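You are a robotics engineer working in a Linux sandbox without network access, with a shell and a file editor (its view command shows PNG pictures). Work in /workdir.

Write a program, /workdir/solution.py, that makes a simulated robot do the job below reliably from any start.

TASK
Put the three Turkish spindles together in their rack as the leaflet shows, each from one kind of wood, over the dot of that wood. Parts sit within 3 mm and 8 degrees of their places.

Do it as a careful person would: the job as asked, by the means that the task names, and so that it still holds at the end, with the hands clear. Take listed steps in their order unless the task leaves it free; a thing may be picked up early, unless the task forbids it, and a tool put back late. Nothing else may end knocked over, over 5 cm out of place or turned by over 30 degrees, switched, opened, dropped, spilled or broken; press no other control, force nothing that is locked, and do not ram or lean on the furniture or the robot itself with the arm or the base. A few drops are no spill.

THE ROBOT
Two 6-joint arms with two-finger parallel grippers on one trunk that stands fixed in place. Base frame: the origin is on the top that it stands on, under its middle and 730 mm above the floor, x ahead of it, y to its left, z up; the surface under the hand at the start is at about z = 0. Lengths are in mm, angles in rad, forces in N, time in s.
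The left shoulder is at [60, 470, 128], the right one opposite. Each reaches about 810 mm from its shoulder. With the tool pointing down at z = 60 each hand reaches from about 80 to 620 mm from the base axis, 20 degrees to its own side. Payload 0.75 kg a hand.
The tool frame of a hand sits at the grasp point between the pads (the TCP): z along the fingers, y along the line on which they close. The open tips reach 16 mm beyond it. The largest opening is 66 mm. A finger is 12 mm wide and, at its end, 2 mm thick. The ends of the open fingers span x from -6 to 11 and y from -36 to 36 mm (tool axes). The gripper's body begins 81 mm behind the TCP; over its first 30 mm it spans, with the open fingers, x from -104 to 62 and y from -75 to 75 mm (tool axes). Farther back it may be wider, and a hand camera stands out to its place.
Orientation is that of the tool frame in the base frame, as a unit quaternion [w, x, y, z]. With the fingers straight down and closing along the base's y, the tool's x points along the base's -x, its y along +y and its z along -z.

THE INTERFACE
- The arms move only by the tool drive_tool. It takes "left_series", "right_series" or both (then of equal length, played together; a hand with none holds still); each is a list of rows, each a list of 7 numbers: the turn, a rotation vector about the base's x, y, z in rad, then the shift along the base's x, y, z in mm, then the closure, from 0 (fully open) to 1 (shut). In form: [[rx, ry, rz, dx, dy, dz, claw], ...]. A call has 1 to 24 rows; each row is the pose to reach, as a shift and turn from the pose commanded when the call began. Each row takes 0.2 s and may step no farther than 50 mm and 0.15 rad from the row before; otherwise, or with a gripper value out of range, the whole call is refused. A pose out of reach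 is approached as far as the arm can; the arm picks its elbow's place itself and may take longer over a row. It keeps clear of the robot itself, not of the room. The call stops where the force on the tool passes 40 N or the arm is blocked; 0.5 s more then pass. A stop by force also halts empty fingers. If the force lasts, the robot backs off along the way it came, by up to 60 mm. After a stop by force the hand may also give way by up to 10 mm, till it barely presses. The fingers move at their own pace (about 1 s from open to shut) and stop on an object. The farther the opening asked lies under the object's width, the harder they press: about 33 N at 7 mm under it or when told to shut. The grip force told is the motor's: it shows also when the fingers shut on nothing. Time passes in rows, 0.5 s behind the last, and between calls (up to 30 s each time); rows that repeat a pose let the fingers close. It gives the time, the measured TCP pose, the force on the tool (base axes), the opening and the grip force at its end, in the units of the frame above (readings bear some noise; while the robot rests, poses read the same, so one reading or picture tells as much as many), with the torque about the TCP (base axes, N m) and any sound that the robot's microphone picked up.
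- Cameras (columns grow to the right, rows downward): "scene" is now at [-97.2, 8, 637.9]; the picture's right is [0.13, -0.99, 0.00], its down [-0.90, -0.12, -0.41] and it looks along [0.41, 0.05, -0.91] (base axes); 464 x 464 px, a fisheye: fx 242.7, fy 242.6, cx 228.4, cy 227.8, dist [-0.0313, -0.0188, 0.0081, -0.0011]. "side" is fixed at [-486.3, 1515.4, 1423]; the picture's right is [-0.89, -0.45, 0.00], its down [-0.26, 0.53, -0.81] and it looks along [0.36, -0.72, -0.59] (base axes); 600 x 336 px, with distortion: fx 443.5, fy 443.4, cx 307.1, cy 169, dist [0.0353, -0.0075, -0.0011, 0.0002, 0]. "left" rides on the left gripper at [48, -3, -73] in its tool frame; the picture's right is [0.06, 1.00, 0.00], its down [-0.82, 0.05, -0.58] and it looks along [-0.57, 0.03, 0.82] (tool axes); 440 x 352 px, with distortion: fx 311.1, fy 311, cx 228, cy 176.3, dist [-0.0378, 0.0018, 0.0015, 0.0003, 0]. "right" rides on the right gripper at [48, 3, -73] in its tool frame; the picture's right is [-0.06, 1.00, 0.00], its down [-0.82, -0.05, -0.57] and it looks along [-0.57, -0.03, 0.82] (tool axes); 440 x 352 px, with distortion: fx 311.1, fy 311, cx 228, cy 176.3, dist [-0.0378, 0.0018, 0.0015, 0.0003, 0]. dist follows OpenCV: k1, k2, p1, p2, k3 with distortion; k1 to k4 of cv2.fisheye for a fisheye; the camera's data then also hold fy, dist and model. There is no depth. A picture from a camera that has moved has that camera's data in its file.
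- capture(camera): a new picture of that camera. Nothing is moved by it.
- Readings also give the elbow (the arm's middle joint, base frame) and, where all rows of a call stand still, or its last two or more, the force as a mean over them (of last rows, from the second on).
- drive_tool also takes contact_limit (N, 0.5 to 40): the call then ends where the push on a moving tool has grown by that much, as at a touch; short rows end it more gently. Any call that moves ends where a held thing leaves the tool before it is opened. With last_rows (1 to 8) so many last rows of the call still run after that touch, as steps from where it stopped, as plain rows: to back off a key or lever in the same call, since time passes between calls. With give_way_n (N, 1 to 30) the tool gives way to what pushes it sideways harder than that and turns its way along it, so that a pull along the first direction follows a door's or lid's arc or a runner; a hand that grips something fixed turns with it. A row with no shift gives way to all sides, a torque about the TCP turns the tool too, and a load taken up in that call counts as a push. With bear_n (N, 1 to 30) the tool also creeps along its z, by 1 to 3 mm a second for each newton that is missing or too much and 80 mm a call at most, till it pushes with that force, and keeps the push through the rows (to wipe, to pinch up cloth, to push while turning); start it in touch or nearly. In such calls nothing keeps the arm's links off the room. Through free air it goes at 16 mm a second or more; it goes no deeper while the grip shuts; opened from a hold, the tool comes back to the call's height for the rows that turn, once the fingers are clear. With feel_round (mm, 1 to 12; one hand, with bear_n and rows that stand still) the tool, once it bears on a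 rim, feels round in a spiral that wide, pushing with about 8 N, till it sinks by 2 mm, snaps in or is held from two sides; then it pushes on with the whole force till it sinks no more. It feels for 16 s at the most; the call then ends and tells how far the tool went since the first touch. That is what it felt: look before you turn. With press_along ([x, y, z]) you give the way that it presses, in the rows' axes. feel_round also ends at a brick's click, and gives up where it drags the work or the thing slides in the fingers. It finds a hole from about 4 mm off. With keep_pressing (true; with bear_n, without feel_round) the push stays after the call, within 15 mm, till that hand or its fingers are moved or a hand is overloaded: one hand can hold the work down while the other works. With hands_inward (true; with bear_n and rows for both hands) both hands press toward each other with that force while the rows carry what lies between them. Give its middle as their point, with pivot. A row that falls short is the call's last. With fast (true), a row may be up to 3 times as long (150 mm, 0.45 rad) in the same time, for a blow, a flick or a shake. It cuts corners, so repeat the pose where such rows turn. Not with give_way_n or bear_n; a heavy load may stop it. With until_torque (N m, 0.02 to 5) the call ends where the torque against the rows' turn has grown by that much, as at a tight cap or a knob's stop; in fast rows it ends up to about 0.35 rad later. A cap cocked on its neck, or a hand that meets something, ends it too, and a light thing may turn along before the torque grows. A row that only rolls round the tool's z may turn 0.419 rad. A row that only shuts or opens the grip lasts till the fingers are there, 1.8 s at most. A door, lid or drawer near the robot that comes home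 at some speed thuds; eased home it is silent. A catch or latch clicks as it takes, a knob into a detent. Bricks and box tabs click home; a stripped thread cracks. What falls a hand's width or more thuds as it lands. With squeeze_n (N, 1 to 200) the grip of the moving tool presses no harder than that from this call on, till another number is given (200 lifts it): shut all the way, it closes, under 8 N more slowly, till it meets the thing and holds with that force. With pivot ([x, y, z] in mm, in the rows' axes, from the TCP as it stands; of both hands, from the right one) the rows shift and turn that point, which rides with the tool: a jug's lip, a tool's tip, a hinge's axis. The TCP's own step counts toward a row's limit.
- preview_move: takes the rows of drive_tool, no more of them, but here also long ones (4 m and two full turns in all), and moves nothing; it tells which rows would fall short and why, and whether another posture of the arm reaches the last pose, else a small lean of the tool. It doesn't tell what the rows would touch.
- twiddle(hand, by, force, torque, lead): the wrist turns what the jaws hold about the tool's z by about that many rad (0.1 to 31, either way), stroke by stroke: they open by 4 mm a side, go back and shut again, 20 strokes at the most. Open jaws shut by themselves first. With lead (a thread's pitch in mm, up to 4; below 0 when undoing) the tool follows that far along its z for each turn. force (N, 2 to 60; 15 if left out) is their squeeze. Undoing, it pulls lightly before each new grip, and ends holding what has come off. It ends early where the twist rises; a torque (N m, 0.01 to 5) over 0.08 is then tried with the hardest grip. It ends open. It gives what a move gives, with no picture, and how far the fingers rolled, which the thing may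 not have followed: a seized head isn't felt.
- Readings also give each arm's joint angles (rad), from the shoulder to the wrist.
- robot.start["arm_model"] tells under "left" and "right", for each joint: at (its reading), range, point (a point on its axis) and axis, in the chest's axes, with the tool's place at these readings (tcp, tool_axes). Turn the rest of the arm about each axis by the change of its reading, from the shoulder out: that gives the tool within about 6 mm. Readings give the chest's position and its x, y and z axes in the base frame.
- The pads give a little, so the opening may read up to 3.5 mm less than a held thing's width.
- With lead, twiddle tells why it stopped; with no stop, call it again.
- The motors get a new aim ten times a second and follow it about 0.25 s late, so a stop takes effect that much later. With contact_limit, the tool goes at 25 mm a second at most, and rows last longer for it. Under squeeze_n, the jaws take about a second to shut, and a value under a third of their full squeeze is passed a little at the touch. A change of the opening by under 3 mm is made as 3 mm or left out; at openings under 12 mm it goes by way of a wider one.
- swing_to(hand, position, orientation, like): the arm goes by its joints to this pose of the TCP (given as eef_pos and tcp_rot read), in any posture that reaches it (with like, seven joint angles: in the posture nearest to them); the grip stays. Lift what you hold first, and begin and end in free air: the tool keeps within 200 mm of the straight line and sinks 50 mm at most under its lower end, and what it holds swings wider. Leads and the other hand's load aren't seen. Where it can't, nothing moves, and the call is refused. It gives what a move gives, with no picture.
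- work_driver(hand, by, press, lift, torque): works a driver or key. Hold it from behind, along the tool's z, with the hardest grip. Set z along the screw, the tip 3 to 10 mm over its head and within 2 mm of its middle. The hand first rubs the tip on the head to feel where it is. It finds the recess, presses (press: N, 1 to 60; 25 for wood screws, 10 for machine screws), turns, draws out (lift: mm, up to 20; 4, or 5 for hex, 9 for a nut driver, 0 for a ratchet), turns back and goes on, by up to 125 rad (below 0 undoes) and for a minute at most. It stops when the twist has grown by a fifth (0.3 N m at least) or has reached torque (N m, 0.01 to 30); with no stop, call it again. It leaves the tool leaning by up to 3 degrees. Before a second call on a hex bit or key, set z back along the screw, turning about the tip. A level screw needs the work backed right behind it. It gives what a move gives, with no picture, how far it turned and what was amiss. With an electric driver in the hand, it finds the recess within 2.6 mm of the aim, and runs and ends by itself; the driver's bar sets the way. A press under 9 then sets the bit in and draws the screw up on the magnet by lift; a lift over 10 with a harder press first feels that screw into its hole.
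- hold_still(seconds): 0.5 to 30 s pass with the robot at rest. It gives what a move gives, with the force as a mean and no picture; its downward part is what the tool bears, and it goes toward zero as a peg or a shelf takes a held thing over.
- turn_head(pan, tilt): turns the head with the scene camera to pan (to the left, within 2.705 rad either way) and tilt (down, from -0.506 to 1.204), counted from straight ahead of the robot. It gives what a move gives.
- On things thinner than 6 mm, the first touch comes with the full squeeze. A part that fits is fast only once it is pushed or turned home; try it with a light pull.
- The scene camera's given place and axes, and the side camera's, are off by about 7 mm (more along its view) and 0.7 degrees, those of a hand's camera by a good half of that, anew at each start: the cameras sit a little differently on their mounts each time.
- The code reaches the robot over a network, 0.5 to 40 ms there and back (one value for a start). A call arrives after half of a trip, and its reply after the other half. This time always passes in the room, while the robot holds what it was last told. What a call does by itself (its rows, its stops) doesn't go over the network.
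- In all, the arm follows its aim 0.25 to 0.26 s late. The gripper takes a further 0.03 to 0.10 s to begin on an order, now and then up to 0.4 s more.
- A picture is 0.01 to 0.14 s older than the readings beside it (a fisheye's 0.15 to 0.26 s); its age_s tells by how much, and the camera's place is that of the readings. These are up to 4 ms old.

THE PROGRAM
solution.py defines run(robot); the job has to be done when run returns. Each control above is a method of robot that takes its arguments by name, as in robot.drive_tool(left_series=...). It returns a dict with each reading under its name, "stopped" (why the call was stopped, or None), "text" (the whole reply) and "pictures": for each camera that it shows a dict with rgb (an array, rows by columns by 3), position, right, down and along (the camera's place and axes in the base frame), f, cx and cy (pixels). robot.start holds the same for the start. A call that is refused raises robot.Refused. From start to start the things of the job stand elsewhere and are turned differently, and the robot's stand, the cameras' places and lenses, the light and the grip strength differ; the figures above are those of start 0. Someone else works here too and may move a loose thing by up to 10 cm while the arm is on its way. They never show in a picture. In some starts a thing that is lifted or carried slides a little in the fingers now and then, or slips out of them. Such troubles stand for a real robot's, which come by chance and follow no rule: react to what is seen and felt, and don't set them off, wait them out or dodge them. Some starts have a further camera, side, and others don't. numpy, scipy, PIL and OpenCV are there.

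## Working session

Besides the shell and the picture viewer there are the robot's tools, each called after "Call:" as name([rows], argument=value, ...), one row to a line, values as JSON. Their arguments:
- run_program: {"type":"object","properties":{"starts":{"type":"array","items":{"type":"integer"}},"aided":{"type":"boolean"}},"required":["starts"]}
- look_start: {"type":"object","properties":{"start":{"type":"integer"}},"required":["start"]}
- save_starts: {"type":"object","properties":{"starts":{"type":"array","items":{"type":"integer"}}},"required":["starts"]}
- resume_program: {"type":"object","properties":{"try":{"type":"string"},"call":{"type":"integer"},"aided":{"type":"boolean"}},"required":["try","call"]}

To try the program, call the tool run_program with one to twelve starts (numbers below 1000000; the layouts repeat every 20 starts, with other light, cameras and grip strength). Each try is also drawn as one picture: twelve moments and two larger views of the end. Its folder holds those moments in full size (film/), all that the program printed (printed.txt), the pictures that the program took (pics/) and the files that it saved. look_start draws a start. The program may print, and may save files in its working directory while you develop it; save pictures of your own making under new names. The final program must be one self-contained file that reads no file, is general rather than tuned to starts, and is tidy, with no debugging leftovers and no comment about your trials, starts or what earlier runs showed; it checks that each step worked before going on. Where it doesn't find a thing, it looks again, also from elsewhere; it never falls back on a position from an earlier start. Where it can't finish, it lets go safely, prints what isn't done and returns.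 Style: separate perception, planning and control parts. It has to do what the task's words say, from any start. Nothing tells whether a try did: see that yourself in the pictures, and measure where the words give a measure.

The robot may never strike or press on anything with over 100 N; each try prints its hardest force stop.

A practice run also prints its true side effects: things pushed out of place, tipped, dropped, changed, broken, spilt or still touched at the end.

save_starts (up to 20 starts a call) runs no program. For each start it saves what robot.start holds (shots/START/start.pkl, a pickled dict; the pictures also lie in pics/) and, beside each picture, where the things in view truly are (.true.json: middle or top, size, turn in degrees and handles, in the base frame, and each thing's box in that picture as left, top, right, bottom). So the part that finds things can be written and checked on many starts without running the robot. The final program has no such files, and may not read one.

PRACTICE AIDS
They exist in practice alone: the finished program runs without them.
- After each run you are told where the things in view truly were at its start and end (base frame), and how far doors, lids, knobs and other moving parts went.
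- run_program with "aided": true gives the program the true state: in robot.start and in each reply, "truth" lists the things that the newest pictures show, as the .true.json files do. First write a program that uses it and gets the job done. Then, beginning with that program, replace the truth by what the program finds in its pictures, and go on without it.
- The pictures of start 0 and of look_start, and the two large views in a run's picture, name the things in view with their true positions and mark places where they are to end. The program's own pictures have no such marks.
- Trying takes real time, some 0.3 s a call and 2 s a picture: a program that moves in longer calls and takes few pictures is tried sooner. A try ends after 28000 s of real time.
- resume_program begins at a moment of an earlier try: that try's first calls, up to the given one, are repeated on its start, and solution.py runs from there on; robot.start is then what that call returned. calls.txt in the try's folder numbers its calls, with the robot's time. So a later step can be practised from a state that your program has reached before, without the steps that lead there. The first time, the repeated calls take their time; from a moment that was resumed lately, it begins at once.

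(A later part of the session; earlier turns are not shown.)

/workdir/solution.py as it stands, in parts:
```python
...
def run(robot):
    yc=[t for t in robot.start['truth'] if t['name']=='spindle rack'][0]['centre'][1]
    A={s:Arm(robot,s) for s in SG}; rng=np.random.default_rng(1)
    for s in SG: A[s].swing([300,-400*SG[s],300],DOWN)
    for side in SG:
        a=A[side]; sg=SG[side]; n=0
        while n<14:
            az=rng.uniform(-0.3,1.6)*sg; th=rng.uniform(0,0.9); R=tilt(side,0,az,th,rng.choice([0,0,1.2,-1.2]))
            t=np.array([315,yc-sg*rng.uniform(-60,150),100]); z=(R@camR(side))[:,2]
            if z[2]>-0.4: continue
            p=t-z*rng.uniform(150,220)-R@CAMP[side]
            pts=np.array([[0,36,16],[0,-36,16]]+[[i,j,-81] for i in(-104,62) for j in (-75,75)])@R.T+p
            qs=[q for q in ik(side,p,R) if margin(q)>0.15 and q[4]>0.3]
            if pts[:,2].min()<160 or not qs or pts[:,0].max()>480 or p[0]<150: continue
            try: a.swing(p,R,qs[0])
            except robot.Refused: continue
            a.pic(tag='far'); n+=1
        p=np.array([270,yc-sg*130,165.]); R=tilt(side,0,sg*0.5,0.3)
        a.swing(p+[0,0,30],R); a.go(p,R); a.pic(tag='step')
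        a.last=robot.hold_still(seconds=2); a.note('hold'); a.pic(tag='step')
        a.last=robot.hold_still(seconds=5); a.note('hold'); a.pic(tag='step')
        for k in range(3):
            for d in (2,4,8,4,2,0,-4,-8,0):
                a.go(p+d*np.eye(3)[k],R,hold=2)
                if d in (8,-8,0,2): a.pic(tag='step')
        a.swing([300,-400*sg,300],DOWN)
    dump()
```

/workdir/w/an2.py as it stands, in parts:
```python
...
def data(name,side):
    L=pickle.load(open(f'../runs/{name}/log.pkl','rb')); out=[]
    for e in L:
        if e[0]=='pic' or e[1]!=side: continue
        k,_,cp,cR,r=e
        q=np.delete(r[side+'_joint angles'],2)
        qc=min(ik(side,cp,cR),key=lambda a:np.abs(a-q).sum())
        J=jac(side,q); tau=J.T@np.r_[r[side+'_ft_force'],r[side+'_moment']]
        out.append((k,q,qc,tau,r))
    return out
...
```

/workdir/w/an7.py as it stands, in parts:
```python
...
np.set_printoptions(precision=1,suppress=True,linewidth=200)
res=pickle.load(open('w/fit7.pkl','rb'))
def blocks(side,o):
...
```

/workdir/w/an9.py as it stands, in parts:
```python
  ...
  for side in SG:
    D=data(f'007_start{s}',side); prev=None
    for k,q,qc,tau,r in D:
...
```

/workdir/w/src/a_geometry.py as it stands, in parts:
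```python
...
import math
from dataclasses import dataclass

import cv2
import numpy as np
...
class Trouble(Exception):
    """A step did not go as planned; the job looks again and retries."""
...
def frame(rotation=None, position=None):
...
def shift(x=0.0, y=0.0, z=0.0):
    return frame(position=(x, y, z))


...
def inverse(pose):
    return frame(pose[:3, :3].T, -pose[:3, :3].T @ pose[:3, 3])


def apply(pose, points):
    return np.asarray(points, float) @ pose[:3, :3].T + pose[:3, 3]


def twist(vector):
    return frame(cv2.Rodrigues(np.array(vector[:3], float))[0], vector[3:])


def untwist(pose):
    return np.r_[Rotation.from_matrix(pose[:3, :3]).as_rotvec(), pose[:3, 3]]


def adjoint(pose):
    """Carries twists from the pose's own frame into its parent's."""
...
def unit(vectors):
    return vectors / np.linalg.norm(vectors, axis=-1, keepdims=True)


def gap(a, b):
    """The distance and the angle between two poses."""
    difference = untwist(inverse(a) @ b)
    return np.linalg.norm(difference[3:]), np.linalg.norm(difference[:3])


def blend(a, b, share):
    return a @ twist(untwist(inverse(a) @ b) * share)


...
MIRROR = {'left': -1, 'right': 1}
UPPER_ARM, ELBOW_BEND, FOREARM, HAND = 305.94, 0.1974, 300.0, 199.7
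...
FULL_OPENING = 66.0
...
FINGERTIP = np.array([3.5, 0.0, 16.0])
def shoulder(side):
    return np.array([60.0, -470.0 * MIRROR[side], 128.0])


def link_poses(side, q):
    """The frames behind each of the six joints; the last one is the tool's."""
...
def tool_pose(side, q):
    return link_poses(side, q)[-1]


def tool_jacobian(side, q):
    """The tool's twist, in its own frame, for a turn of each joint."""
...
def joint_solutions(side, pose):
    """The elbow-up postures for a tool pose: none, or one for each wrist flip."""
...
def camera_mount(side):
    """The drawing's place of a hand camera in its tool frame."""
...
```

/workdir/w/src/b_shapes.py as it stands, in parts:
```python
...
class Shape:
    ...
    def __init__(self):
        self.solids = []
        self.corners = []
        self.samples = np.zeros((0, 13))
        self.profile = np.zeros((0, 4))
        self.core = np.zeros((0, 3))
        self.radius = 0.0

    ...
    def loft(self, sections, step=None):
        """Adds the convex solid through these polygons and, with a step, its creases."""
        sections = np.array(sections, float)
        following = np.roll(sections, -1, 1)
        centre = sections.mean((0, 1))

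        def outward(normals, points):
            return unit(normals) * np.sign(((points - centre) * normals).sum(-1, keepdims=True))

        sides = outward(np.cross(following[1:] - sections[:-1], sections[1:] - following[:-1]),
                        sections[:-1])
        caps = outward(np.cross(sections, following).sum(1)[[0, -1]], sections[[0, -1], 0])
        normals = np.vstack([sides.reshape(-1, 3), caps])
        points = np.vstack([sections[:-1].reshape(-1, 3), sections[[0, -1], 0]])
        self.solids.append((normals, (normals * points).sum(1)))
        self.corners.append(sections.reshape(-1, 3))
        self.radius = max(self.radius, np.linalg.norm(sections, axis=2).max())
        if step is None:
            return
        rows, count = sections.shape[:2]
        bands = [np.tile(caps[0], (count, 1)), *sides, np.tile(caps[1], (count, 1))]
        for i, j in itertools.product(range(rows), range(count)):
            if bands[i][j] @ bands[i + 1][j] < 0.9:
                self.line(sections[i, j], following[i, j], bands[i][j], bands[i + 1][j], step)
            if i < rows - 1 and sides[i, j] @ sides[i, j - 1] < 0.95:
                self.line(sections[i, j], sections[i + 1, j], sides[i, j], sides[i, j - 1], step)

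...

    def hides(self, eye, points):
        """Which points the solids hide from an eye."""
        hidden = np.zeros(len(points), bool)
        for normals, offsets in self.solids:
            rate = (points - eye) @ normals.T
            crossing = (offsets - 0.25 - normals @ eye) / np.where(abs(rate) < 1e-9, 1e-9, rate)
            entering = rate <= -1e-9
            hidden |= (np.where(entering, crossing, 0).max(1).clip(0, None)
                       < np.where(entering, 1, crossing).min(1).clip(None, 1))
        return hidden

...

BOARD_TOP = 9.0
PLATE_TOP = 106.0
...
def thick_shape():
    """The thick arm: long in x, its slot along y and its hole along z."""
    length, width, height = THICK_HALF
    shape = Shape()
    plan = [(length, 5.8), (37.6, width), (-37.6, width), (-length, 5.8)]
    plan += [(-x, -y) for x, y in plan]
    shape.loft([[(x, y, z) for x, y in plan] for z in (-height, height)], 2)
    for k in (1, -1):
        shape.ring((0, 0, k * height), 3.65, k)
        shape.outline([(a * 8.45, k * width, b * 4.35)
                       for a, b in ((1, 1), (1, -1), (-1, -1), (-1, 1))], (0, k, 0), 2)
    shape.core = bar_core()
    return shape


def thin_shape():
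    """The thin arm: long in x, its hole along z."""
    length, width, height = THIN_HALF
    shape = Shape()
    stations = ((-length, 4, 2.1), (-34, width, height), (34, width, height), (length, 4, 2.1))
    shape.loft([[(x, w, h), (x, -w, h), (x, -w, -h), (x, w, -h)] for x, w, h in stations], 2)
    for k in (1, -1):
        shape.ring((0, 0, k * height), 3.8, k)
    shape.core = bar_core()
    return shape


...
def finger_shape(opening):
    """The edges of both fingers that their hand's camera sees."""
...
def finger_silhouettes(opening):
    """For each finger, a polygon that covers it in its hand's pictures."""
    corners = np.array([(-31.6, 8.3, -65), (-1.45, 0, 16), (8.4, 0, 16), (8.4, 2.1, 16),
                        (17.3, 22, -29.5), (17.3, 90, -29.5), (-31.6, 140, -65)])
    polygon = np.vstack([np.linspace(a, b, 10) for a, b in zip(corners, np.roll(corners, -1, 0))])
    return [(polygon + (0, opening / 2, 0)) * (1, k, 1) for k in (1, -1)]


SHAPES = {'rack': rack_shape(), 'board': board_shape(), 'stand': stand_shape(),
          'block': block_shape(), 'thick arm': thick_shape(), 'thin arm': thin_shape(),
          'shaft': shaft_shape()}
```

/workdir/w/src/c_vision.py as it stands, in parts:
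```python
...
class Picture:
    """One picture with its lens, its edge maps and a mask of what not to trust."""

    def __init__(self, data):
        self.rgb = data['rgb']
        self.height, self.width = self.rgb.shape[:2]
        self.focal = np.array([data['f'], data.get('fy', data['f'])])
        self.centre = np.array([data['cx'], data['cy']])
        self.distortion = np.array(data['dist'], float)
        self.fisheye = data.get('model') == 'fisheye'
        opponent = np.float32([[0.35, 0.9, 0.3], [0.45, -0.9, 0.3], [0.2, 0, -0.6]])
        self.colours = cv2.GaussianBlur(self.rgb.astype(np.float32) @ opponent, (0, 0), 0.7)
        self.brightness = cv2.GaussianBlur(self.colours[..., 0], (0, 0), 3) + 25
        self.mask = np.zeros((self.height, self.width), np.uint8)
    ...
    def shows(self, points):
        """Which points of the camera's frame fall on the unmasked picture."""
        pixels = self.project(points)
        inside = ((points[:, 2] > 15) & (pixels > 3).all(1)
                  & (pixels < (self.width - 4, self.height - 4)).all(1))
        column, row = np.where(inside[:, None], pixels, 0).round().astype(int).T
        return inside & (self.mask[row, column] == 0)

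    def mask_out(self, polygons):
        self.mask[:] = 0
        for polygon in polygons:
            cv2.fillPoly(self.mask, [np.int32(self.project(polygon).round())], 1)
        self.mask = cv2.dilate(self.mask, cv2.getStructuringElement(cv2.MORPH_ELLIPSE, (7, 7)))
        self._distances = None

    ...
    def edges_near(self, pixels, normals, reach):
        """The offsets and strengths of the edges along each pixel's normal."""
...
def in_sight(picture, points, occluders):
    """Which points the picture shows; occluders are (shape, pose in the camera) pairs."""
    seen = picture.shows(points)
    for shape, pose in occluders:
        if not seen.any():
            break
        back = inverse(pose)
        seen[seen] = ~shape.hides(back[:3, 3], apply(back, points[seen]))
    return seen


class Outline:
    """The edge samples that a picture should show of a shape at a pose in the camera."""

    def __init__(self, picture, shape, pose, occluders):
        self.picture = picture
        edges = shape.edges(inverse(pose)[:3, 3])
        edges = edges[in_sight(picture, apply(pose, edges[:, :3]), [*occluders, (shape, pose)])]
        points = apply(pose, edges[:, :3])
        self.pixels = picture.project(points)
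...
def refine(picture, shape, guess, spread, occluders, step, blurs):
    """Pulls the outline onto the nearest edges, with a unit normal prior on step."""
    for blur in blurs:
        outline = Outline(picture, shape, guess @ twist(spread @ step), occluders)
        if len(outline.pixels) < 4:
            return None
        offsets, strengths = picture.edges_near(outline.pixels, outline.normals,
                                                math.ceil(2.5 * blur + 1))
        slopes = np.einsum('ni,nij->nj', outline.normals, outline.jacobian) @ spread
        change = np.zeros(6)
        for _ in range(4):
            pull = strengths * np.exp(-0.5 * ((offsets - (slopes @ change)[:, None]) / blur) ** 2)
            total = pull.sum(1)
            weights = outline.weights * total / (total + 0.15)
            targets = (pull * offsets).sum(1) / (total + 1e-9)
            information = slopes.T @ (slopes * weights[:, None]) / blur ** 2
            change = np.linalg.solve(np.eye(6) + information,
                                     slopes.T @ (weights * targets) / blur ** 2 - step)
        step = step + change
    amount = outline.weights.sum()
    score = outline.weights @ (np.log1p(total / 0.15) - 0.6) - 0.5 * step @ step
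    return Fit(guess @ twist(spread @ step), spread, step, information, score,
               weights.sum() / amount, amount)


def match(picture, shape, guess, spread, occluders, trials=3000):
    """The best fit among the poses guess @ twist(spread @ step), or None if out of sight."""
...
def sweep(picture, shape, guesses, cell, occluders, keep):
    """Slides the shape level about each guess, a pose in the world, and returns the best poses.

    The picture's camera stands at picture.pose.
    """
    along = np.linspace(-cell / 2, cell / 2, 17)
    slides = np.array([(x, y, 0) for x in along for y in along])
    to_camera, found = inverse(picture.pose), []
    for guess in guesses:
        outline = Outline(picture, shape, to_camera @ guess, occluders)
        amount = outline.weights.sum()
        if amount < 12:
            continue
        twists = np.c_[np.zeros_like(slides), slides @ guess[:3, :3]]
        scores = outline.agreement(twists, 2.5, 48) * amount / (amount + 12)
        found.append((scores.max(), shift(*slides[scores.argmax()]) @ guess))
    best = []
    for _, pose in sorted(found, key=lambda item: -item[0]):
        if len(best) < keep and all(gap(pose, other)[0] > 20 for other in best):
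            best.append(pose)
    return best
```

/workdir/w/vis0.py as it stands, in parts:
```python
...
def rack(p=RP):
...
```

```bash
cd /workdir/w/src
python - <<'E'
s=open('b_shapes.py').read()
old=s[s.index("    def hides(self, eye, points):"):s.index("BOARD_TOP = 9.0")]
new='''    @cached_property
    def planes(self):
        """The normals and offsets of all faces, in one row for each solid."""
        most = max(len(offsets) for _, offsets in self.solids)
        return (np.array([np.resize(normals, (most, 3)) for normals, _ in self.solids]),
                np.array([np.resize(offsets, most) for _, offsets in self.solids]))

    def hides(self, eye, points):
        """Which points the solids hide from an eye."""
        normals, offsets = self.planes
        rate = normals @ (points - eye).T
        room = (offsets - 0.25 - normals @ eye)[..., None]
        crossing = room / np.where(abs(rate) < 1e-9, 1e-9, rate)
        entering = rate <= -1e-9
        return (np.where(entering, crossing, 0).max(1).clip(0, None)
                < np.where(entering, 1, crossing).min(1).clip(None, 1)).any(0)

    def distance(self, points):
        """A lower bound of each point's distance from the solids."""
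        normals, offsets = self.planes
        return (normals @ points.T - offsets[..., None]).max(1).min(0)


'''
s=s.replace(old,new).replace("        self.corners = []\n","        self.corners = np.zeros((0, 3))\n").replace("self.corners.append(sections.reshape(-1, 3))","self.corners = np.vstack([self.corners, sections.reshape(-1, 3)])")
open('b_shapes.py','w').write(s)
s=open('a_geometry.py').read()
s=s.replace("from dataclasses import dataclass\n","from dataclasses import dataclass\nfrom functools import cached_property\n")
open('a_geometry.py','w').write(s)
s=open('c_vision.py').read()
old=s[s.index("    seen = picture.shows(points)\n"):s.index("class Outline")]
new='''    seen = picture.shows(points)
    rays = unit(points)
    for shape, pose in occluders:
        near = seen & (pose[:3, 3] @ pose[:3, 3] - (rays @ pose[:3, 3]) ** 2 < shape.radius ** 2)
        if near.any():
            back = inverse(pose)
            seen[near] = ~shape.hides(back[:3, 3], apply(back, points[near]))
    return seen


'''
s=s.replace(old,new)
s=s.replace('''    """One picture with its lens, its edge maps and a mask of what not to trust."""

    def __init__(self, data):
''','''    """One picture with its lens, its edge maps and a mask of what not to trust."""

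    def __init__(self, data, camera):
        self.camera = camera
''')
s=s.replace('''    """Slides the shape level about each guess, a pose in the world, and returns the best poses.

    The picture's camera stands at picture.pose.
    """''','''    """Slides the shape level about each guess, a pose in the world; returns the best poses."""''').replace("inverse(picture.pose), []","inverse(picture.camera.pose()), []")
open('c_vision.py','w').write(s)
E
cat > d_scene.py <<'E'

# =============================================================================
# Perception: one Kalman filter over the arms' errors and the things' poses
# =============================================================================

class Belief:
    """The joint covariance of all nodes, six rows for each."""

    def __init__(self):
        self.nodes = []
        self.covariance = np.zeros((0, 0))

    def add(self, node, covariance):
        start = len(self.covariance)
        self.covariance = np.pad(self.covariance, (0, 6))
        self.covariance[start:, start:] = covariance
        self.nodes.append(node)
        return slice(start, start + 6)

    def fade(self, node, keep, covariance):
        """Keeps a share of what is known of a node's error and adds new doubt."""
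        self.covariance[node.rows] *= keep
        self.covariance[:, node.rows] *= keep
        self.covariance[node.rows, node.rows] += covariance

    def adopt(self, node, parent):
        """Lets a node ride with another parent from now on, where it is."""
        local = inverse(parent.pose()) @ node.pose()
        mapping = np.eye(len(self.covariance))
        mapping[node.rows] = node.jacobian(parent)
        self.covariance = mapping @ self.covariance @ mapping.T
        node.parent, node.local = parent, local

    def update(self, node, camera, fit):
        """Takes in a fit of the node in the camera, discounted for errors that edges share."""
        trust = 1 / (1 + fit.amount * fit.support / 16)
        guess, jacobian = node.pose(camera), node.jacobian(camera)
        white = np.linalg.solve(fit.spread, jacobian)
        cross = self.covariance @ white.T
        gain = cross @ np.linalg.inv(np.eye(6) + trust * fit.information @ white @ cross)
        change = gain @ (trust * (fit.information + np.eye(6)) @ fit.step)
        self._nudge(change)
        miss = untwist(inverse(node.pose(camera)) @ guess @ twist(jacobian @ change))
        self._nudge(cross @ np.linalg.solve(white @ cross + 1e-4 * np.eye(6),
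                                            np.linalg.solve(fit.spread, miss)))
        self.covariance -= gain @ (trust * fit.information) @ cross.T
        self.covariance = (self.covariance + self.covariance.T) / 2

    def _nudge(self, change):
        for node in self.nodes:
            node.nudge(change[node.rows])


def doubt(turns, shifts, about=np.eye(4)):
    """The covariance of a twist with these deviations along the axes of a frame."""
    carried = adjoint(about) * np.r_[np.broadcast_to(turns, 3), np.broadcast_to(shifts, 3)]
    return carried @ carried.T


class Node:
    """A frame whose pose in its parent is being estimated."""

    def __init__(self, belief, parent, local, covariance):
        self.belief, self.parent, self.local = belief, parent, local
        self.rows = belief.add(self, covariance)

    def pose(self, relative_to=None):
        pose = self.local if self.parent is None else self.parent.pose() @ self.local
        return pose if relative_to is None else inverse(relative_to.pose()) @ pose

    def jacobian(self, relative_to=None):
        """This frame's own twist for a change of the filter's state."""
        if self.parent is None:
            jacobian = np.zeros((6, len(self.belief.covariance)))
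        else:
            jacobian = adjoint(inverse(self.local)) @ self.parent.jacobian()
        jacobian[:, self.rows] += self.local_jacobian()
        if relative_to is not None:
            jacobian -= adjoint(relative_to.pose(self)) @ relative_to.jacobian()
        return jacobian

    def local_jacobian(self):
        return np.eye(6)

    def nudge(self, change):
        self.local = self.local @ twist(change)


class Joints(Node):
    """An arm's chain of joints, whose readings are off by unknown angles."""

    def __init__(self, belief, base, side):
        self.side, self.readings, self.offsets = side, np.zeros(6), np.zeros(6)
        super().__init__(belief, base, np.eye(4),
                         np.diag([0.02, 0.015, 0.015, 0.045, 0.04, 0.04]) ** 2)

    def local_jacobian(self):
        return tool_jacobian(self.side, self.readings + self.offsets)

    def nudge(self, change):
        self.offsets = self.offsets + change
        self.local = tool_pose(self.side, self.readings + self.offsets)


class Hand:
    """Where an arm's tool and camera truly are."""

    def __init__(self, belief, side):
        self.belief, self.side = belief, side
        self.base = Node(belief, None, np.eye(4), doubt(0.005, (7, 4, 3), shift(*shoulder(side))))
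        self.joints = Joints(belief, self.base, side)
        self.tool = Node(belief, self.joints, np.eye(4), np.zeros((6, 6)))
        self.camera = Node(belief, self.tool, camera_mount(side), doubt(0.005, (2.5, 2.5, 4.5)))
        self.opening = FULL_OPENING

    def moved_to(self, readings):
        """The tool's flex, which no joint offset explains, holds only for postures nearby."""
        keep = math.exp(-np.linalg.norm(readings - self.joints.readings) / 1.0)
        self.belief.fade(self.tool, keep, (1 - keep ** 2) * doubt(0.003, 0.6) + doubt(0.0004, 0.06))
        self.tool.local = twist(untwist(self.tool.local) * keep)
        self.joints.readings = readings
        self.joints.nudge(np.zeros(6))

    def postures(self, pose):
        """The joint readings at which the tool has this true pose."""
        nominal = inverse(self.base.local) @ pose @ inverse(self.tool.local)
        return [q - self.joints.offsets for q in joint_solutions(self.side, nominal)]

    def posture_near(self, pose, near):
        return min(self.postures(pose), key=lambda q: abs(q - near).sum(), default=None)

    def links(self, readings):
        """The true frames of the links at these readings, the tool's last."""
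        links = [self.base.local @ link
                 for link in link_poses(self.side, readings + self.joints.offsets)]
        return [*links[:-1], links[-1] @ self.tool.local]


class Body(Node):
    """A thing of the job. While it is not located, it is left out of all reckoning."""

    def __init__(self, belief, kind, wood=None):
        super().__init__(belief, None, np.eye(4), np.zeros((6, 6)))
        self.kind, self.wood, self.shape = kind, wood, SHAPES[kind]
        self.located = False

    def __str__(self):
        return f'{self.wood} {self.kind}' if self.wood else self.kind

    def put(self, parent, local, covariance):
        self.parent, self.local, self.located = parent, local, True
        self.belief.fade(self, 0.0, covariance)

    def level_doubt(self, slide, spin, rise=0.0, tilt=0.0):
        """A doubt along the world's axes, about the thing's own middle."""
        return doubt((tilt, tilt, spin), (slide, slide, rise), frame(self.pose()[:3, :3].T))


WOODS = ('walnut', 'padauk', 'maple')
PART_KINDS = ('thick arm', 'thin arm', 'shaft')
WOOD_TONES = {'walnut': (0.38, 0.25, -0.45), 'padauk': (1.0, 0.15, 0.1), 'maple': (0.08, 0.2, 1.0)}


def wood_of(colours, exposure):
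    """The wood that most of these colours belong to, and the share that does."""
    red, green, blue = np.log(colours + 4).T
    tones = np.c_[red - green, green - blue, (red + green) / 2 - math.log(exposure)]
    misses = np.array([np.linalg.norm((tones - WOOD_TONES[wood]) / (0.2, 0.2, 0.5), axis=1)
                       for wood in WOODS])
    shares = ((misses == misses.min(0)) & (misses < 2.5)).mean(1)
    return WOODS[shares.argmax()], shares.max()


class Scene:
    """All that is known of the hands and the things, and the ways to learn more from a picture."""

    def __init__(self):
        self.belief = Belief()
        self.world = Node(self.belief, None, np.eye(4), np.zeros((6, 6)))
        self.hands = {side: Hand(self.belief, side) for side in MIRROR}
        self.rack, self.board, self.stand = (Body(self.belief, kind)
                                             for kind in ('rack', 'board', 'stand'))
        self.parts = {(wood, kind): Body(self.belief, kind, wood)
                      for wood in WOODS for kind in PART_KINDS}
        self.blocks = {wood: Body(self.belief, 'block') for wood in WOODS}
        self.scout = Body(self.belief, 'block')

    def bodies(self):
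        every = (self.rack, self.board, self.stand, *self.parts.values(), *self.blocks.values())
        return [body for body in every if body.located]

    def floor_at(self, position):
        """The height of the board or the table under a position."""
        x, y, _ = apply(inverse(self.board.pose()), position)
        return BOARD_TOP if abs(x) < 165 and abs(y) < 440 else 0.0

    def occluders(self, picture, but=None):
        return [(body.shape, body.pose(picture.camera)) for body in self.bodies()
                if body not in (but, self.board, self.stand)]

    def fit(self, picture, node, shape, extra=0.0, turned=np.eye(4)):
        """Fits a shape near where the filter expects it, with extra doubt and a trial turn."""
        jacobian = node.jacobian(picture.camera)
        back = adjoint(inverse(turned))
        expected = back @ (jacobian @ self.belief.covariance @ jacobian.T + extra) @ back.T
        spread = np.linalg.cholesky(1.5 * expected + doubt(0.002, 0.15))
        return match(picture, shape, node.pose(picture.camera) @ turned, spread,
                     self.occluders(picture, node))

    def observe(self, picture, body, *doubts, turns=(), least=0.55):
        """Updates a body from a picture, if it shows there; the doubts say how it may have moved."""
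        options = [(0.0, np.eye(4), 0.0)]
        options += [(extra, turned, 4.0) for extra in doubts for turned in (np.eye(4), *turns)]
        results = []
        for extra, turned, cost in options:
            fit = self.fit(picture, body, body.shape, extra, turned)
            if fit and fit.amount >= 20 and fit.support >= least:
                results.append((fit.score * (1 - cost / 200) - cost, fit, extra, turned))
        if not results:
            return None
        _, fit, extra, turned = max(results, key=lambda result: result[0])
        self.belief.fade(body, 1.0, extra)
        if not np.allclose(turned, np.eye(4)):
            back = adjoint(inverse(turned))
            body.put(body.parent, body.local @ turned,
                     back @ self.belief.covariance[body.rows, body.rows] @ back.T)
        self.belief.update(body, picture.camera, fit)
        return fit

    def calibrate(self, picture, hand):
        """Learns the camera's place in the hand from the fingers that it shows."""
        fit = self.fit(picture, hand.tool, finger_shape(hand.opening))
        if fit is None or fit.support < 0.72:
            return False
        self.belief.update(hand.tool, hand.camera, fit)
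        return True

E
cat > f_arm.py <<'E'

# =============================================================================
# Control
# =============================================================================

class Arm:
    """Moves one arm by true poses, making up for its joints' sag and friction."""

    def __init__(self, robot, hand):
        self.robot, self.hand, self.side = robot, hand, hand.side
        self.trim = {1: np.zeros(6), -1: np.zeros(6)}
        self.claw = 0.0
        self._read(robot.start)
        self.command = tool_pose(self.side, self.q)

    @property
    def q(self):
        return self.hand.joints.readings

    def pose(self):
        return self.hand.tool.pose()

    def _read(self, reply):
        w, x, y, z = reply[f'{self.side}_tcp_rot']
        pose = frame(Rotation.from_quat([x, y, z, w]).as_matrix(), reply[f'{self.side}_eef_pos'])
        coarse = np.delete(reply[f'{self.side}_joint angles'], 2)
        self.hand.moved_to(min(joint_solutions(self.side, pose), default=coarse,
                               key=lambda q: abs(q - coarse).sum()))
        self.hand.opening = reply[f'{self.side}_width']

    def _lag(self, q, directions):
        """How far the joints rest from their command after moving these ways (0: relaxed)."""
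        elbow = UPPER_ARM * math.sin(q[1] + ELBOW_BEND)
        load = abs(10 * elbow + 12 * (elbow + FOREARM * math.sin(q[1] + q[2]))) / 1000
        rising = np.array([-3, 3, -1.5, -2.5, -4, -4]) / 1000 + self.trim[1]
        falling = np.array([3, 9 + 4.6 * load, 15, 3.5, 5, 4]) / 1000 + self.trim[-1]
        return (rising + falling) / 2 + directions * (rising - falling) / 2

    def _drive(self, commands):
        """Plays joint commands, one for each row."""
        poses = []
        for q in commands:
            last, pose = poses[-1] if poses else self.command, tool_pose(self.side, q)
            distance, angle = gap(last, pose)
            count = math.ceil(max(distance / 48, angle / 0.14, 1))
            poses += [blend(last, pose, (k + 1) / count) for k in range(count)]
        for first in range(0, len(poses), 24):
            origin, batch = self.command, poses[first:first + 24]
            rows = [[*untwist(pose @ inverse(origin))[:3].tolist(),
                     *(pose[:3, 3] - origin[:3, 3]).tolist(), self.claw] for pose in batch]
            reply = self.robot.drive_tool(**{f'{self.side}_series': rows})
            self._read(reply)
            self.command = batch[-1]
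            if reply['stopped'] or 'out of reach' in reply['text']:
                self.command = tool_pose(self.side, self.q - self._lag(self.q, 0))
                raise Trouble(f'the {self.side} arm was stopped: {reply["stopped"]}')

    def swing(self, goal):
        """Goes to a posture by the joints, through free air."""
        command = goal - self._lag(goal, np.sign(goal - self.q))
        pose = tool_pose(self.side, command)
        x, y, z, w = Rotation.from_matrix(pose[:3, :3]).as_quat().tolist()
        try:
            reply = self.robot.swing_to(hand=self.side, position=pose[:3, 3].tolist(),
                                        orientation=[w, x, y, z],
                                        like=np.insert(command, 2, 0).tolist())
        except self.robot.Refused:
            if abs(goal - self.q).max() < 0.3:
                raise Trouble(f'the {self.side} arm finds no way') from None
            self.swing((self.q + goal) / 2)
            self.swing(goal)
            return
        self._read(reply)
        self.command = pose
        if reply['stopped'] or abs(self.q - goal).max() > 0.3:
            self.command = tool_pose(self.side, self.q - self._lag(self.q, 0))
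            raise Trouble(f'the {self.side} arm did not arrive: {reply["stopped"]}')

    def glide(self, *targets, pace=8.0, free=True):
        """Moves along straight lines through these poses, at a pace in mm for each row.

        Where the way is free, what the joints fall short by is learned as friction.
        """
        path, start = [self.q], self.pose()
        for target in targets:
            distance, angle = gap(start, target)
            count = math.ceil(max(distance / pace, angle / 0.06, 1))
            for k in range(count):
                q = self.hand.posture_near(blend(start, target, (k + 1) / count), path[-1])
                if q is None or abs(q - path[-1]).max() > 0.5:
                    raise Trouble(f'the {self.side} arm cannot follow a straight line here')
                path.append(q)
            start = target
        moves = np.diff(path, axis=0)
        directions = np.sign(moves) * (abs(moves) * len(moves) > 0.0004)
        commands = [q - self._lag(q, way) for q, way in zip(path, [directions[0], *directions])]
        self._drive([*commands, *commands[-1:] * 3, path[-1] - self._lag(path[-1], 0)]
                    if free else [*commands, commands[-1]])
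        if free:
            miss = (self.q - path[-1]).clip(-0.006, 0.006)
            for way in (1, -1):
                learned = self.trim[way] + 0.8 * miss * (directions[-1] == way)
                self.trim[way] = learned.clip(-0.025, 0.025)

    def settle(self, target, point=FINGERTIP, tolerance=0.3, tries=5):
        """Glides to a pose until a point of the tool is there; returns what it still misses by."""
        for _ in range(tries):
            self.glide(target)
            miss = np.linalg.norm(apply(self.pose(), point) - apply(target, point))
            if miss < tolerance and gap(self.pose(), target)[1] < 0.006:
                break
        return miss

    def relax(self):
        """Takes the push off whatever the hand touches."""
        self._drive([self.q - self._lag(self.q, 0)])

    def grip(self, opening):
        """Moves the fingers, with the arm relaxed; an opening of 0 grips."""
        self.relax()
        self.claw = 1 - opening / FULL_OPENING
        self._drive([self.q - self._lag(self.q, 0)] * 6)

    def picture(self):
        picture = Picture(self.robot.capture(camera=self.side)['pictures'][self.side],
                          self.hand.camera)
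        return picture

E
cd ..; cat > build.sh <<'E'
#!/bin/bash
# usage: build.sh [extra files]  -> solution.py
cd /workdir; cat w/src/*.py > w/core.py; cat w/core.py "$@" > solution.py; python -c "import ast;ast.parse(open('solution.py').read())"
E
chmod +x build.sh; ./build.sh
cat > t2.py <<'E'
import pickle,sys,time,json
from core import *
from PIL import Image
np.set_printoptions(precision=2,suppress=True,linewidth=200)
s=int(sys.argv[1]); name=f'007_start{s}'
L=pickle.load(open(f'../runs/{name}/log.pkl','rb'))
sc=Scene()
class Rb: start=L[0][4]
arms={k:Arm(Rb,h) for k,h in sc.hands.items()}
for side,h in sc.hands.items():
    j=json.load(open(f'../runs/{name}/pics/000_{side}.json')); j['rgb']=np.array(Image.open(f'../runs/{name}/pics/000_{side}.png').convert('RGB'))
    h.opening=66; print(sc.calibrate(Picture(j,h.camera),h),untwist(inverse(camera_mount(side))@h.camera.local))
yc=[t for t in L[0][4]['truth'] if t['name']=='spindle rack'][0]['centre'][1]
sc.rack.put(sc.world,shift(315,yc,9),doubt((.002,.002,.01),(5,5,.5)))
n=0
for e in L:
    if e[0]!='pic': arms[e[1]]._read(e[4]); continue
    h=sc.hands[e[1]]; p=Picture(e[3]['pictures'][e[1]],h.camera); p.mask_out([apply(inverse(h.camera.local),f) for f in finger_silhouettes(h.opening)])
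    before=h.tool.pose(sc.rack); t=time.time()
    f=sc.observe(p,sc.rack,sc.rack.level_doubt(5,.02)); d=untwist(inverse(before)@h.tool.pose(sc.rack)); d2=untwist(inverse(h.tool.pose(sc.rack))@inverse(f.pose)@inverse(h.camera.local))
    n+=1
    if n%35<20: print(e[1][0],e[2],'%.2f %.2f %d'%(time.time()-t,f.support,f.amount),d[:3]*1000,d[3:],'|',d2[:3]*1000,d2[3:])
for h in sc.hands.values(): print(h.joints.offsets*1000,untwist(h.base.local),untwist(inverse(camera_mount(h.side))@h.camera.local))
print(untwist(sc.rack.local))
E
python t2.py 5
```

```text
True [ 0.   -0.   -0.   -0.99  2.83 -3.3 ]
True [ 0.   -0.   -0.    1.82 -1.09 -4.06]
l far 0.19 0.74 562 [  0.2  -12.58  51.62] [-0.5  -0.18 -0.15] | [ 0.61 -0.26  0.45] [0.02 0.1  0.05]
l far 0.14 0.75 550 [ 1.23 -2.32  6.93] [-0.31 -2.72  0.75] | [ 0.33 -2.14  0.74] [0.09 0.14 0.44]
l far 0.17 0.76 446 [-0.23 -1.19  1.31] [-0.05 -0.16  0.05] | [ 0.34 -1.19  1.  ] [0.1  0.08 0.06]
l far 0.19 0.75 542 [ 2.14 -0.97  3.49] [-0.83 -0.67  0.33] | [ 2.28 -0.69  0.98] [ 0.08  0.26 -0.02]
l far 0.21 0.74 626 [-0.51  2.31 -4.82] [-0.14 -0.49  0.21] | [-1.07  0.95 -0.98] [-0.05 -0.16 -0.11]
l far 0.16 0.74 688 [-1.88 -0.32  3.69] [0.18 0.36 0.15] | [ 0.13 -1.83  2.35] [0.12 0.29 0.33]
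l far 0.15 0.73 616 [-0.51  0.29 -5.01] [ 0.93 -0.08  0.22] | [-0.47  1.56 -2.66] [ 0.29 -0.24 -0.65]
l far 0.17 0.73 491 [ 2.03 -0.67  2.09] [-0.47 -0.19  0.01] | [4.36 1.24 2.57] [-0.19  0.55  0.07]
l far 0.12 0.74 476 [-4.31  2.42  3.39] [0.03 0.8  0.35] | [-0.63  1.36  3.02] [-0.25  0.3   0.11]
l far 0.13 0.76 529 [ 5.67 -1.94 -2.5 ] [-0.29 -0.55 -0.28] | [ 5.46 -0.5   0.19] [ 0.06  0.51 -0.06]
l far 0.12 0.77 413 [ 0.62 -0.69  0.36] [ 0.85 -3.4  -0.2 ] | [ 2.76 -1.48  1.1 ] [ 0.3   0.22 -0.22]
l far 0.24 0.76 624 [ 1.84  0.3  -3.48] [ 2.17 -1.84 -0.09] | [ 2.19 -2.37 -0.57] [ 0.53  0.04 -0.25]
l far 0.20 0.77 503 [ 2.8   1.45 -1.17] [ 0.35 -1.76 -0.89] | [-1.19  0.85 -2.24] [ 0.08 -0.33 -0.23]
l far 0.18 0.76 466 [-1.61  1.64  2.88] [0.64 1.71 0.09] | [2.39 0.84 2.46] [-0.05  0.43 -0.03]
l step 0.17 0.76 432 [ 0.56  0.88 -0.99] [ 0.61  0.54 -0.07] | [ 1.31  0.65 -0.66] [ 0.    0.1  -0.06]
l step 0.12 0.76 434 [0.17 0.59 0.36] [0.1  0.02 0.04] | [0.41 0.82 0.3 ] [0.02 0.05 0.04]
l step 0.11 0.77 433 [ 0.16 -0.21 -0.31] [ 0.02  0.08 -0.1 ] | [ 0.67 -0.38 -0.46] [ 0.07  0.11 -0.17]
l step 0.11 0.76 434 [-0.19 -0.08 -0.79] [0.05 0.09 0.01] | [-0.29  0.17 -2.09] [ 0.07  0.03 -0.01]
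l step 0.11 0.77 417 [ 0.28  0.63 -0.08] [0.13 0.03 0.04] | [ 1.11  2.03 -0.97] [-0.05  0.07 -0.01]
l step 0.13 0.76 439 [0.16 0.41 0.24] [ 0.14 -0.09  0.06] | [-0.2   0.29  0.04] [ 0.09 -0.08 -0.01]
r far 0.24 0.78 646 [ 81.39 -39.19 -17.91] [-12.52   1.2    0.04] | [2.7  0.58 0.73] [ 0.03  0.36 -0.21]
r far 0.25 0.76 603 [ 1.11  4.57 -6.41] [-2.56 -0.51 -0.23] | [ 2.44  1.09 -1.55] [-0.19  0.11 -0.07]
r far 0.18 0.74 661 [-1.02 -1.03 -0.85] [ 1.5  -0.14  0.43] | [ 0.56 -4.22 -0.53] [ 0.55 -0.    0.43]
r far 0.17 0.76 455 [-1.98 -0.85 -4.31] [-0.09  0.94  1.06] | [-0.57 -0.94 -1.19] [ 0.07 -0.07  0.12]
r far 0.23 0.75 694 [-0.49 -0.06  3.36] [-0.52  0.65  0.11] | [0.84 1.03 1.45] [-0.13  0.21 -0.1 ]
r far 0.18 0.73 447 [-2.06  0.94 -2.18] [0.47 0.17 0.39] | [-1.72  0.45 -1.35] [ 0.02 -0.18 -0.1 ]
r far 0.17 0.75 405 [ 0.24 -1.03  2.32] [-0.08  0.26  0.09] | [ 2.12 -0.73  2.44] [0.09 0.3  0.01]
r far 0.13 0.78 506 [3.65 1.08 0.03] [-0.23 -1.02  0.2 ] | [ 1.22  1.46 -0.17] [-0.23 -0.06 -0.  ]
r far 0.13 0.76 443 [-5.19 -0.51 -1.23] [-0.05  1.88  0.06] | [-0.74 -0.96  1.73] [ 0.14  0.34 -0.05]
r far 0.18 0.77 437 [-0.31  2.63 -0.27] [ 1.07 -0.77 -0.16] | [-2.28  0.68 -1.39] [ 0.07 -0.41 -0.22]
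r far 0.20 0.76 559 [-1.44 -0.01 -2.55] [ 0.33 -0.43 -0.  ] | [-3.33 -0.12 -1.  ] [ 0.11 -0.35 -0.18]
r far 0.18 0.78 468 [-2.04 -1.72  1.4 ] [-0.2   1.11 -1.15] | [ 0.72 -0.1   1.59] [ 0.13  0.32 -0.31]
r far 0.17 0.78 613 [ 0.51  0.59 -0.27] [-0.06  0.37  0.18] | [1.87 0.05 0.08] [-0.05  0.18  0.05]
r far 0.18 0.77 709 [ 3.1  -0.76 -5.08] [-1.14 -0.23 -0.44] | [ 4.6   0.21 -2.79] [-0.2   0.14 -0.15]
r step 0.16 0.78 408 [-1.02  0.5   0.81] [ 0.66  0.35 -0.45] | [1.07 1.13 1.97] [ 0.04  0.21 -0.29]
r step 0.12 0.79 408 [-0.38  0.81  0.35] [0.22 0.06 0.03] | [-0.06  2.02  1.55] [ 0.05  0.09 -0.08]
r step 0.12 0.78 412 [-0.29  0.03  0.14] [-0.04  0.06 -0.04] | [-0.3   0.88  0.74] [-0.09  0.1  -0.1 ]
r step 0.11 0.78 409 [ 0.07 -0.08  0.31] [-0.07 -0.03 -0.05] | [0.14 0.86 1.09] [-0.12  0.01 -0.09]
r step 0.11 0.79 402 [0.07 0.16 0.1 ] [-0.08 -0.02 -0.02] | [0.22 1.51 0.66] [-0.13  0.03 -0.03]
r step 0.11 0.78 412 [-0.13 -0.21  0.14] [ 0.02 -0.   -0.04] | [-0.39 -1.07  0.04] [ 0.11 -0.02 -0.06]
[ -5.1    4.34  -1.98  -4.67 -16.04 -59.78] [ 0.   -0.    0.   -0.81 -1.26 -0.59] [ 0.   -0.   -0.   -0.71  3.08 -3.58]
[ 26.14   3.58 -12.   -80.45 -16.92   8.98] [-0.01 -0.01  0.   -0.36  3.15 -6.73] [ 0.01 -0.   -0.    1.81 -0.85 -4.33]
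[  0.     0.     0.   319.12 -29.49   9.07]
```

```bash
cd /workdir/w; cat > t3.py <<'E'
import pickle,sys,time,json
from core import *
np.set_printoptions(precision=2,suppress=True,linewidth=200)
res=pickle.load(open('fit7.pkl','rb')); RK=SHAPES['rack']
for s in (0,1,2,5):
  L=pickle.load(open(f'../runs/007_start{s}/log.pkl','rb')); pics=[e for e in L if e[0]=='pic']
  for side in MIRROR:
    par=np.zeros(5); items=[]
    for e,o in zip(pics,res[s]):
        if e[1]!=side or e[2]!='far': continue
        p=Picture(e[3]['pictures'][side],None); p.mask_out([apply(inverse(o['C']),f) for f in finger_silhouettes(66)]); items.append([p,o['T']])
    f0,c0,k0=p.focal.copy(),p.centre.copy(),p.distortion.copy()
    for it in range(3):
        H=np.zeros((5,5)); g=np.zeros(5); rs=[]
        for itx in items:
            p,T=itx; p.focal=f0*(1+par[0]/100)*[1,1+par[4]/100]; p.centre=c0+par[1:3]; p.distortion=k0+[par[3]/100,0,0,0,0]
            f=refine(p,RK,T,np.diag([.02]*3+[4]*3),[],np.zeros(6),(1.5,1,.7)); itx[1]=T=f.pose
            o=Outline(p,RK,T,[]); off,st=p.edges_near(o.pixels,o.normals,3); pull=st*np.exp(-.5*(off/.7)**2); tot=pull.sum(1); w=o.weights*tot/(tot+.15); m=(pull*off).sum(1)/(tot+1e-9)
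            d=o.pixels-p.centre; r2=((d/p.focal)**2).sum(1)
            J=np.c_[np.einsum('ni,nij->nj',o.normals,o.jacobian),(o.normals*d).sum(1)/100,o.normals,(o.normals*d).sum(1)*r2/100,o.normals[:,1]*d[:,1]/100]
            A=J.T@(J*w[:,None]); b=J.T@(w*m); K=np.linalg.solve(A[:6,:6],A[:6,6:])
            H+=A[6:,6:]-A[6:,:6]@K; g+=b[6:]-K.T@b[:6]; rs.append(np.sqrt((w*m*m).sum()/w.sum()))
        par+=np.linalg.solve(H,g)
        if it==0: r0=np.mean(rs)
    print(s,side,f0,c0,k0,'df%,dcx,dcy,dk1%,aspect',par,'sd',np.sqrt(np.diag(np.linalg.inv(H)))*.3,round(r0,3),np.mean(rs).round(3))
E
python t3.py
```

```text
0 left [311.1 311. ] [228.  176.3] [-0.04  0.    0.    0.    0.  ] df%,dcx,dcy,dk1%,aspect [ 0.2  -1.04  3.48 -0.31 -0.05] sd [0.05 0.13 0.16 0.05 0.02] 0.379 0.369
0 right [311.1 311. ] [228.  176.3] [-0.04  0.    0.    0.    0.  ] df%,dcx,dcy,dk1%,aspect [ 0.18  0.03  2.14  0.04 -0.11] sd [0.05 0.16 0.15 0.05 0.02] 0.467 0.461
1 left [311.1 311. ] [228.  176.3] [-0.04  0.    0.    0.    0.  ] df%,dcx,dcy,dk1%,aspect [ 0.48 -0.86  3.63 -0.25 -0.13] sd [0.05 0.13 0.16 0.05 0.02] 0.439 0.429
1 right [311.1 311. ] [228.  176.3] [-0.04  0.    0.    0.    0.  ] df%,dcx,dcy,dk1%,aspect [ 0.    0.16  2.12 -0.03 -0.12] sd [0.05 0.15 0.15 0.05 0.02] 0.405 0.399
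2 left [311.1 311. ] [228.  176.3] [-0.04  0.    0.    0.    0.  ] df%,dcx,dcy,dk1%,aspect [ 0.4  -1.34  3.52 -0.4  -0.06] sd [0.05 0.13 0.17 0.05 0.02] 0.442 0.431
2 right [311.1 311. ] [228.  176.3] [-0.04  0.    0.    0.    0.  ] df%,dcx,dcy,dk1%,aspect [ 0.3  -0.35  2.69  0.02 -0.12] sd [0.04 0.15 0.14 0.04 0.02] 0.441 0.434
5 left [311.1 311. ] [228.  176.3] [-0.04  0.    0.    0.    0.  ] df%,dcx,dcy,dk1%,aspect [ 0.48 -0.95  3.7  -0.24 -0.15] sd [0.05 0.13 0.16 0.05 0.02] 0.41 0.397
5 right [311.1 311. ] [228.  176.3] [-0.04  0.    0.    0.    0.  ] df%,dcx,dcy,dk1%,aspect [ 0.05 -0.96  2.15  0.   -0.14] sd [0.05 0.16 0.14 0.04 0.02] 0.402 0.394
```

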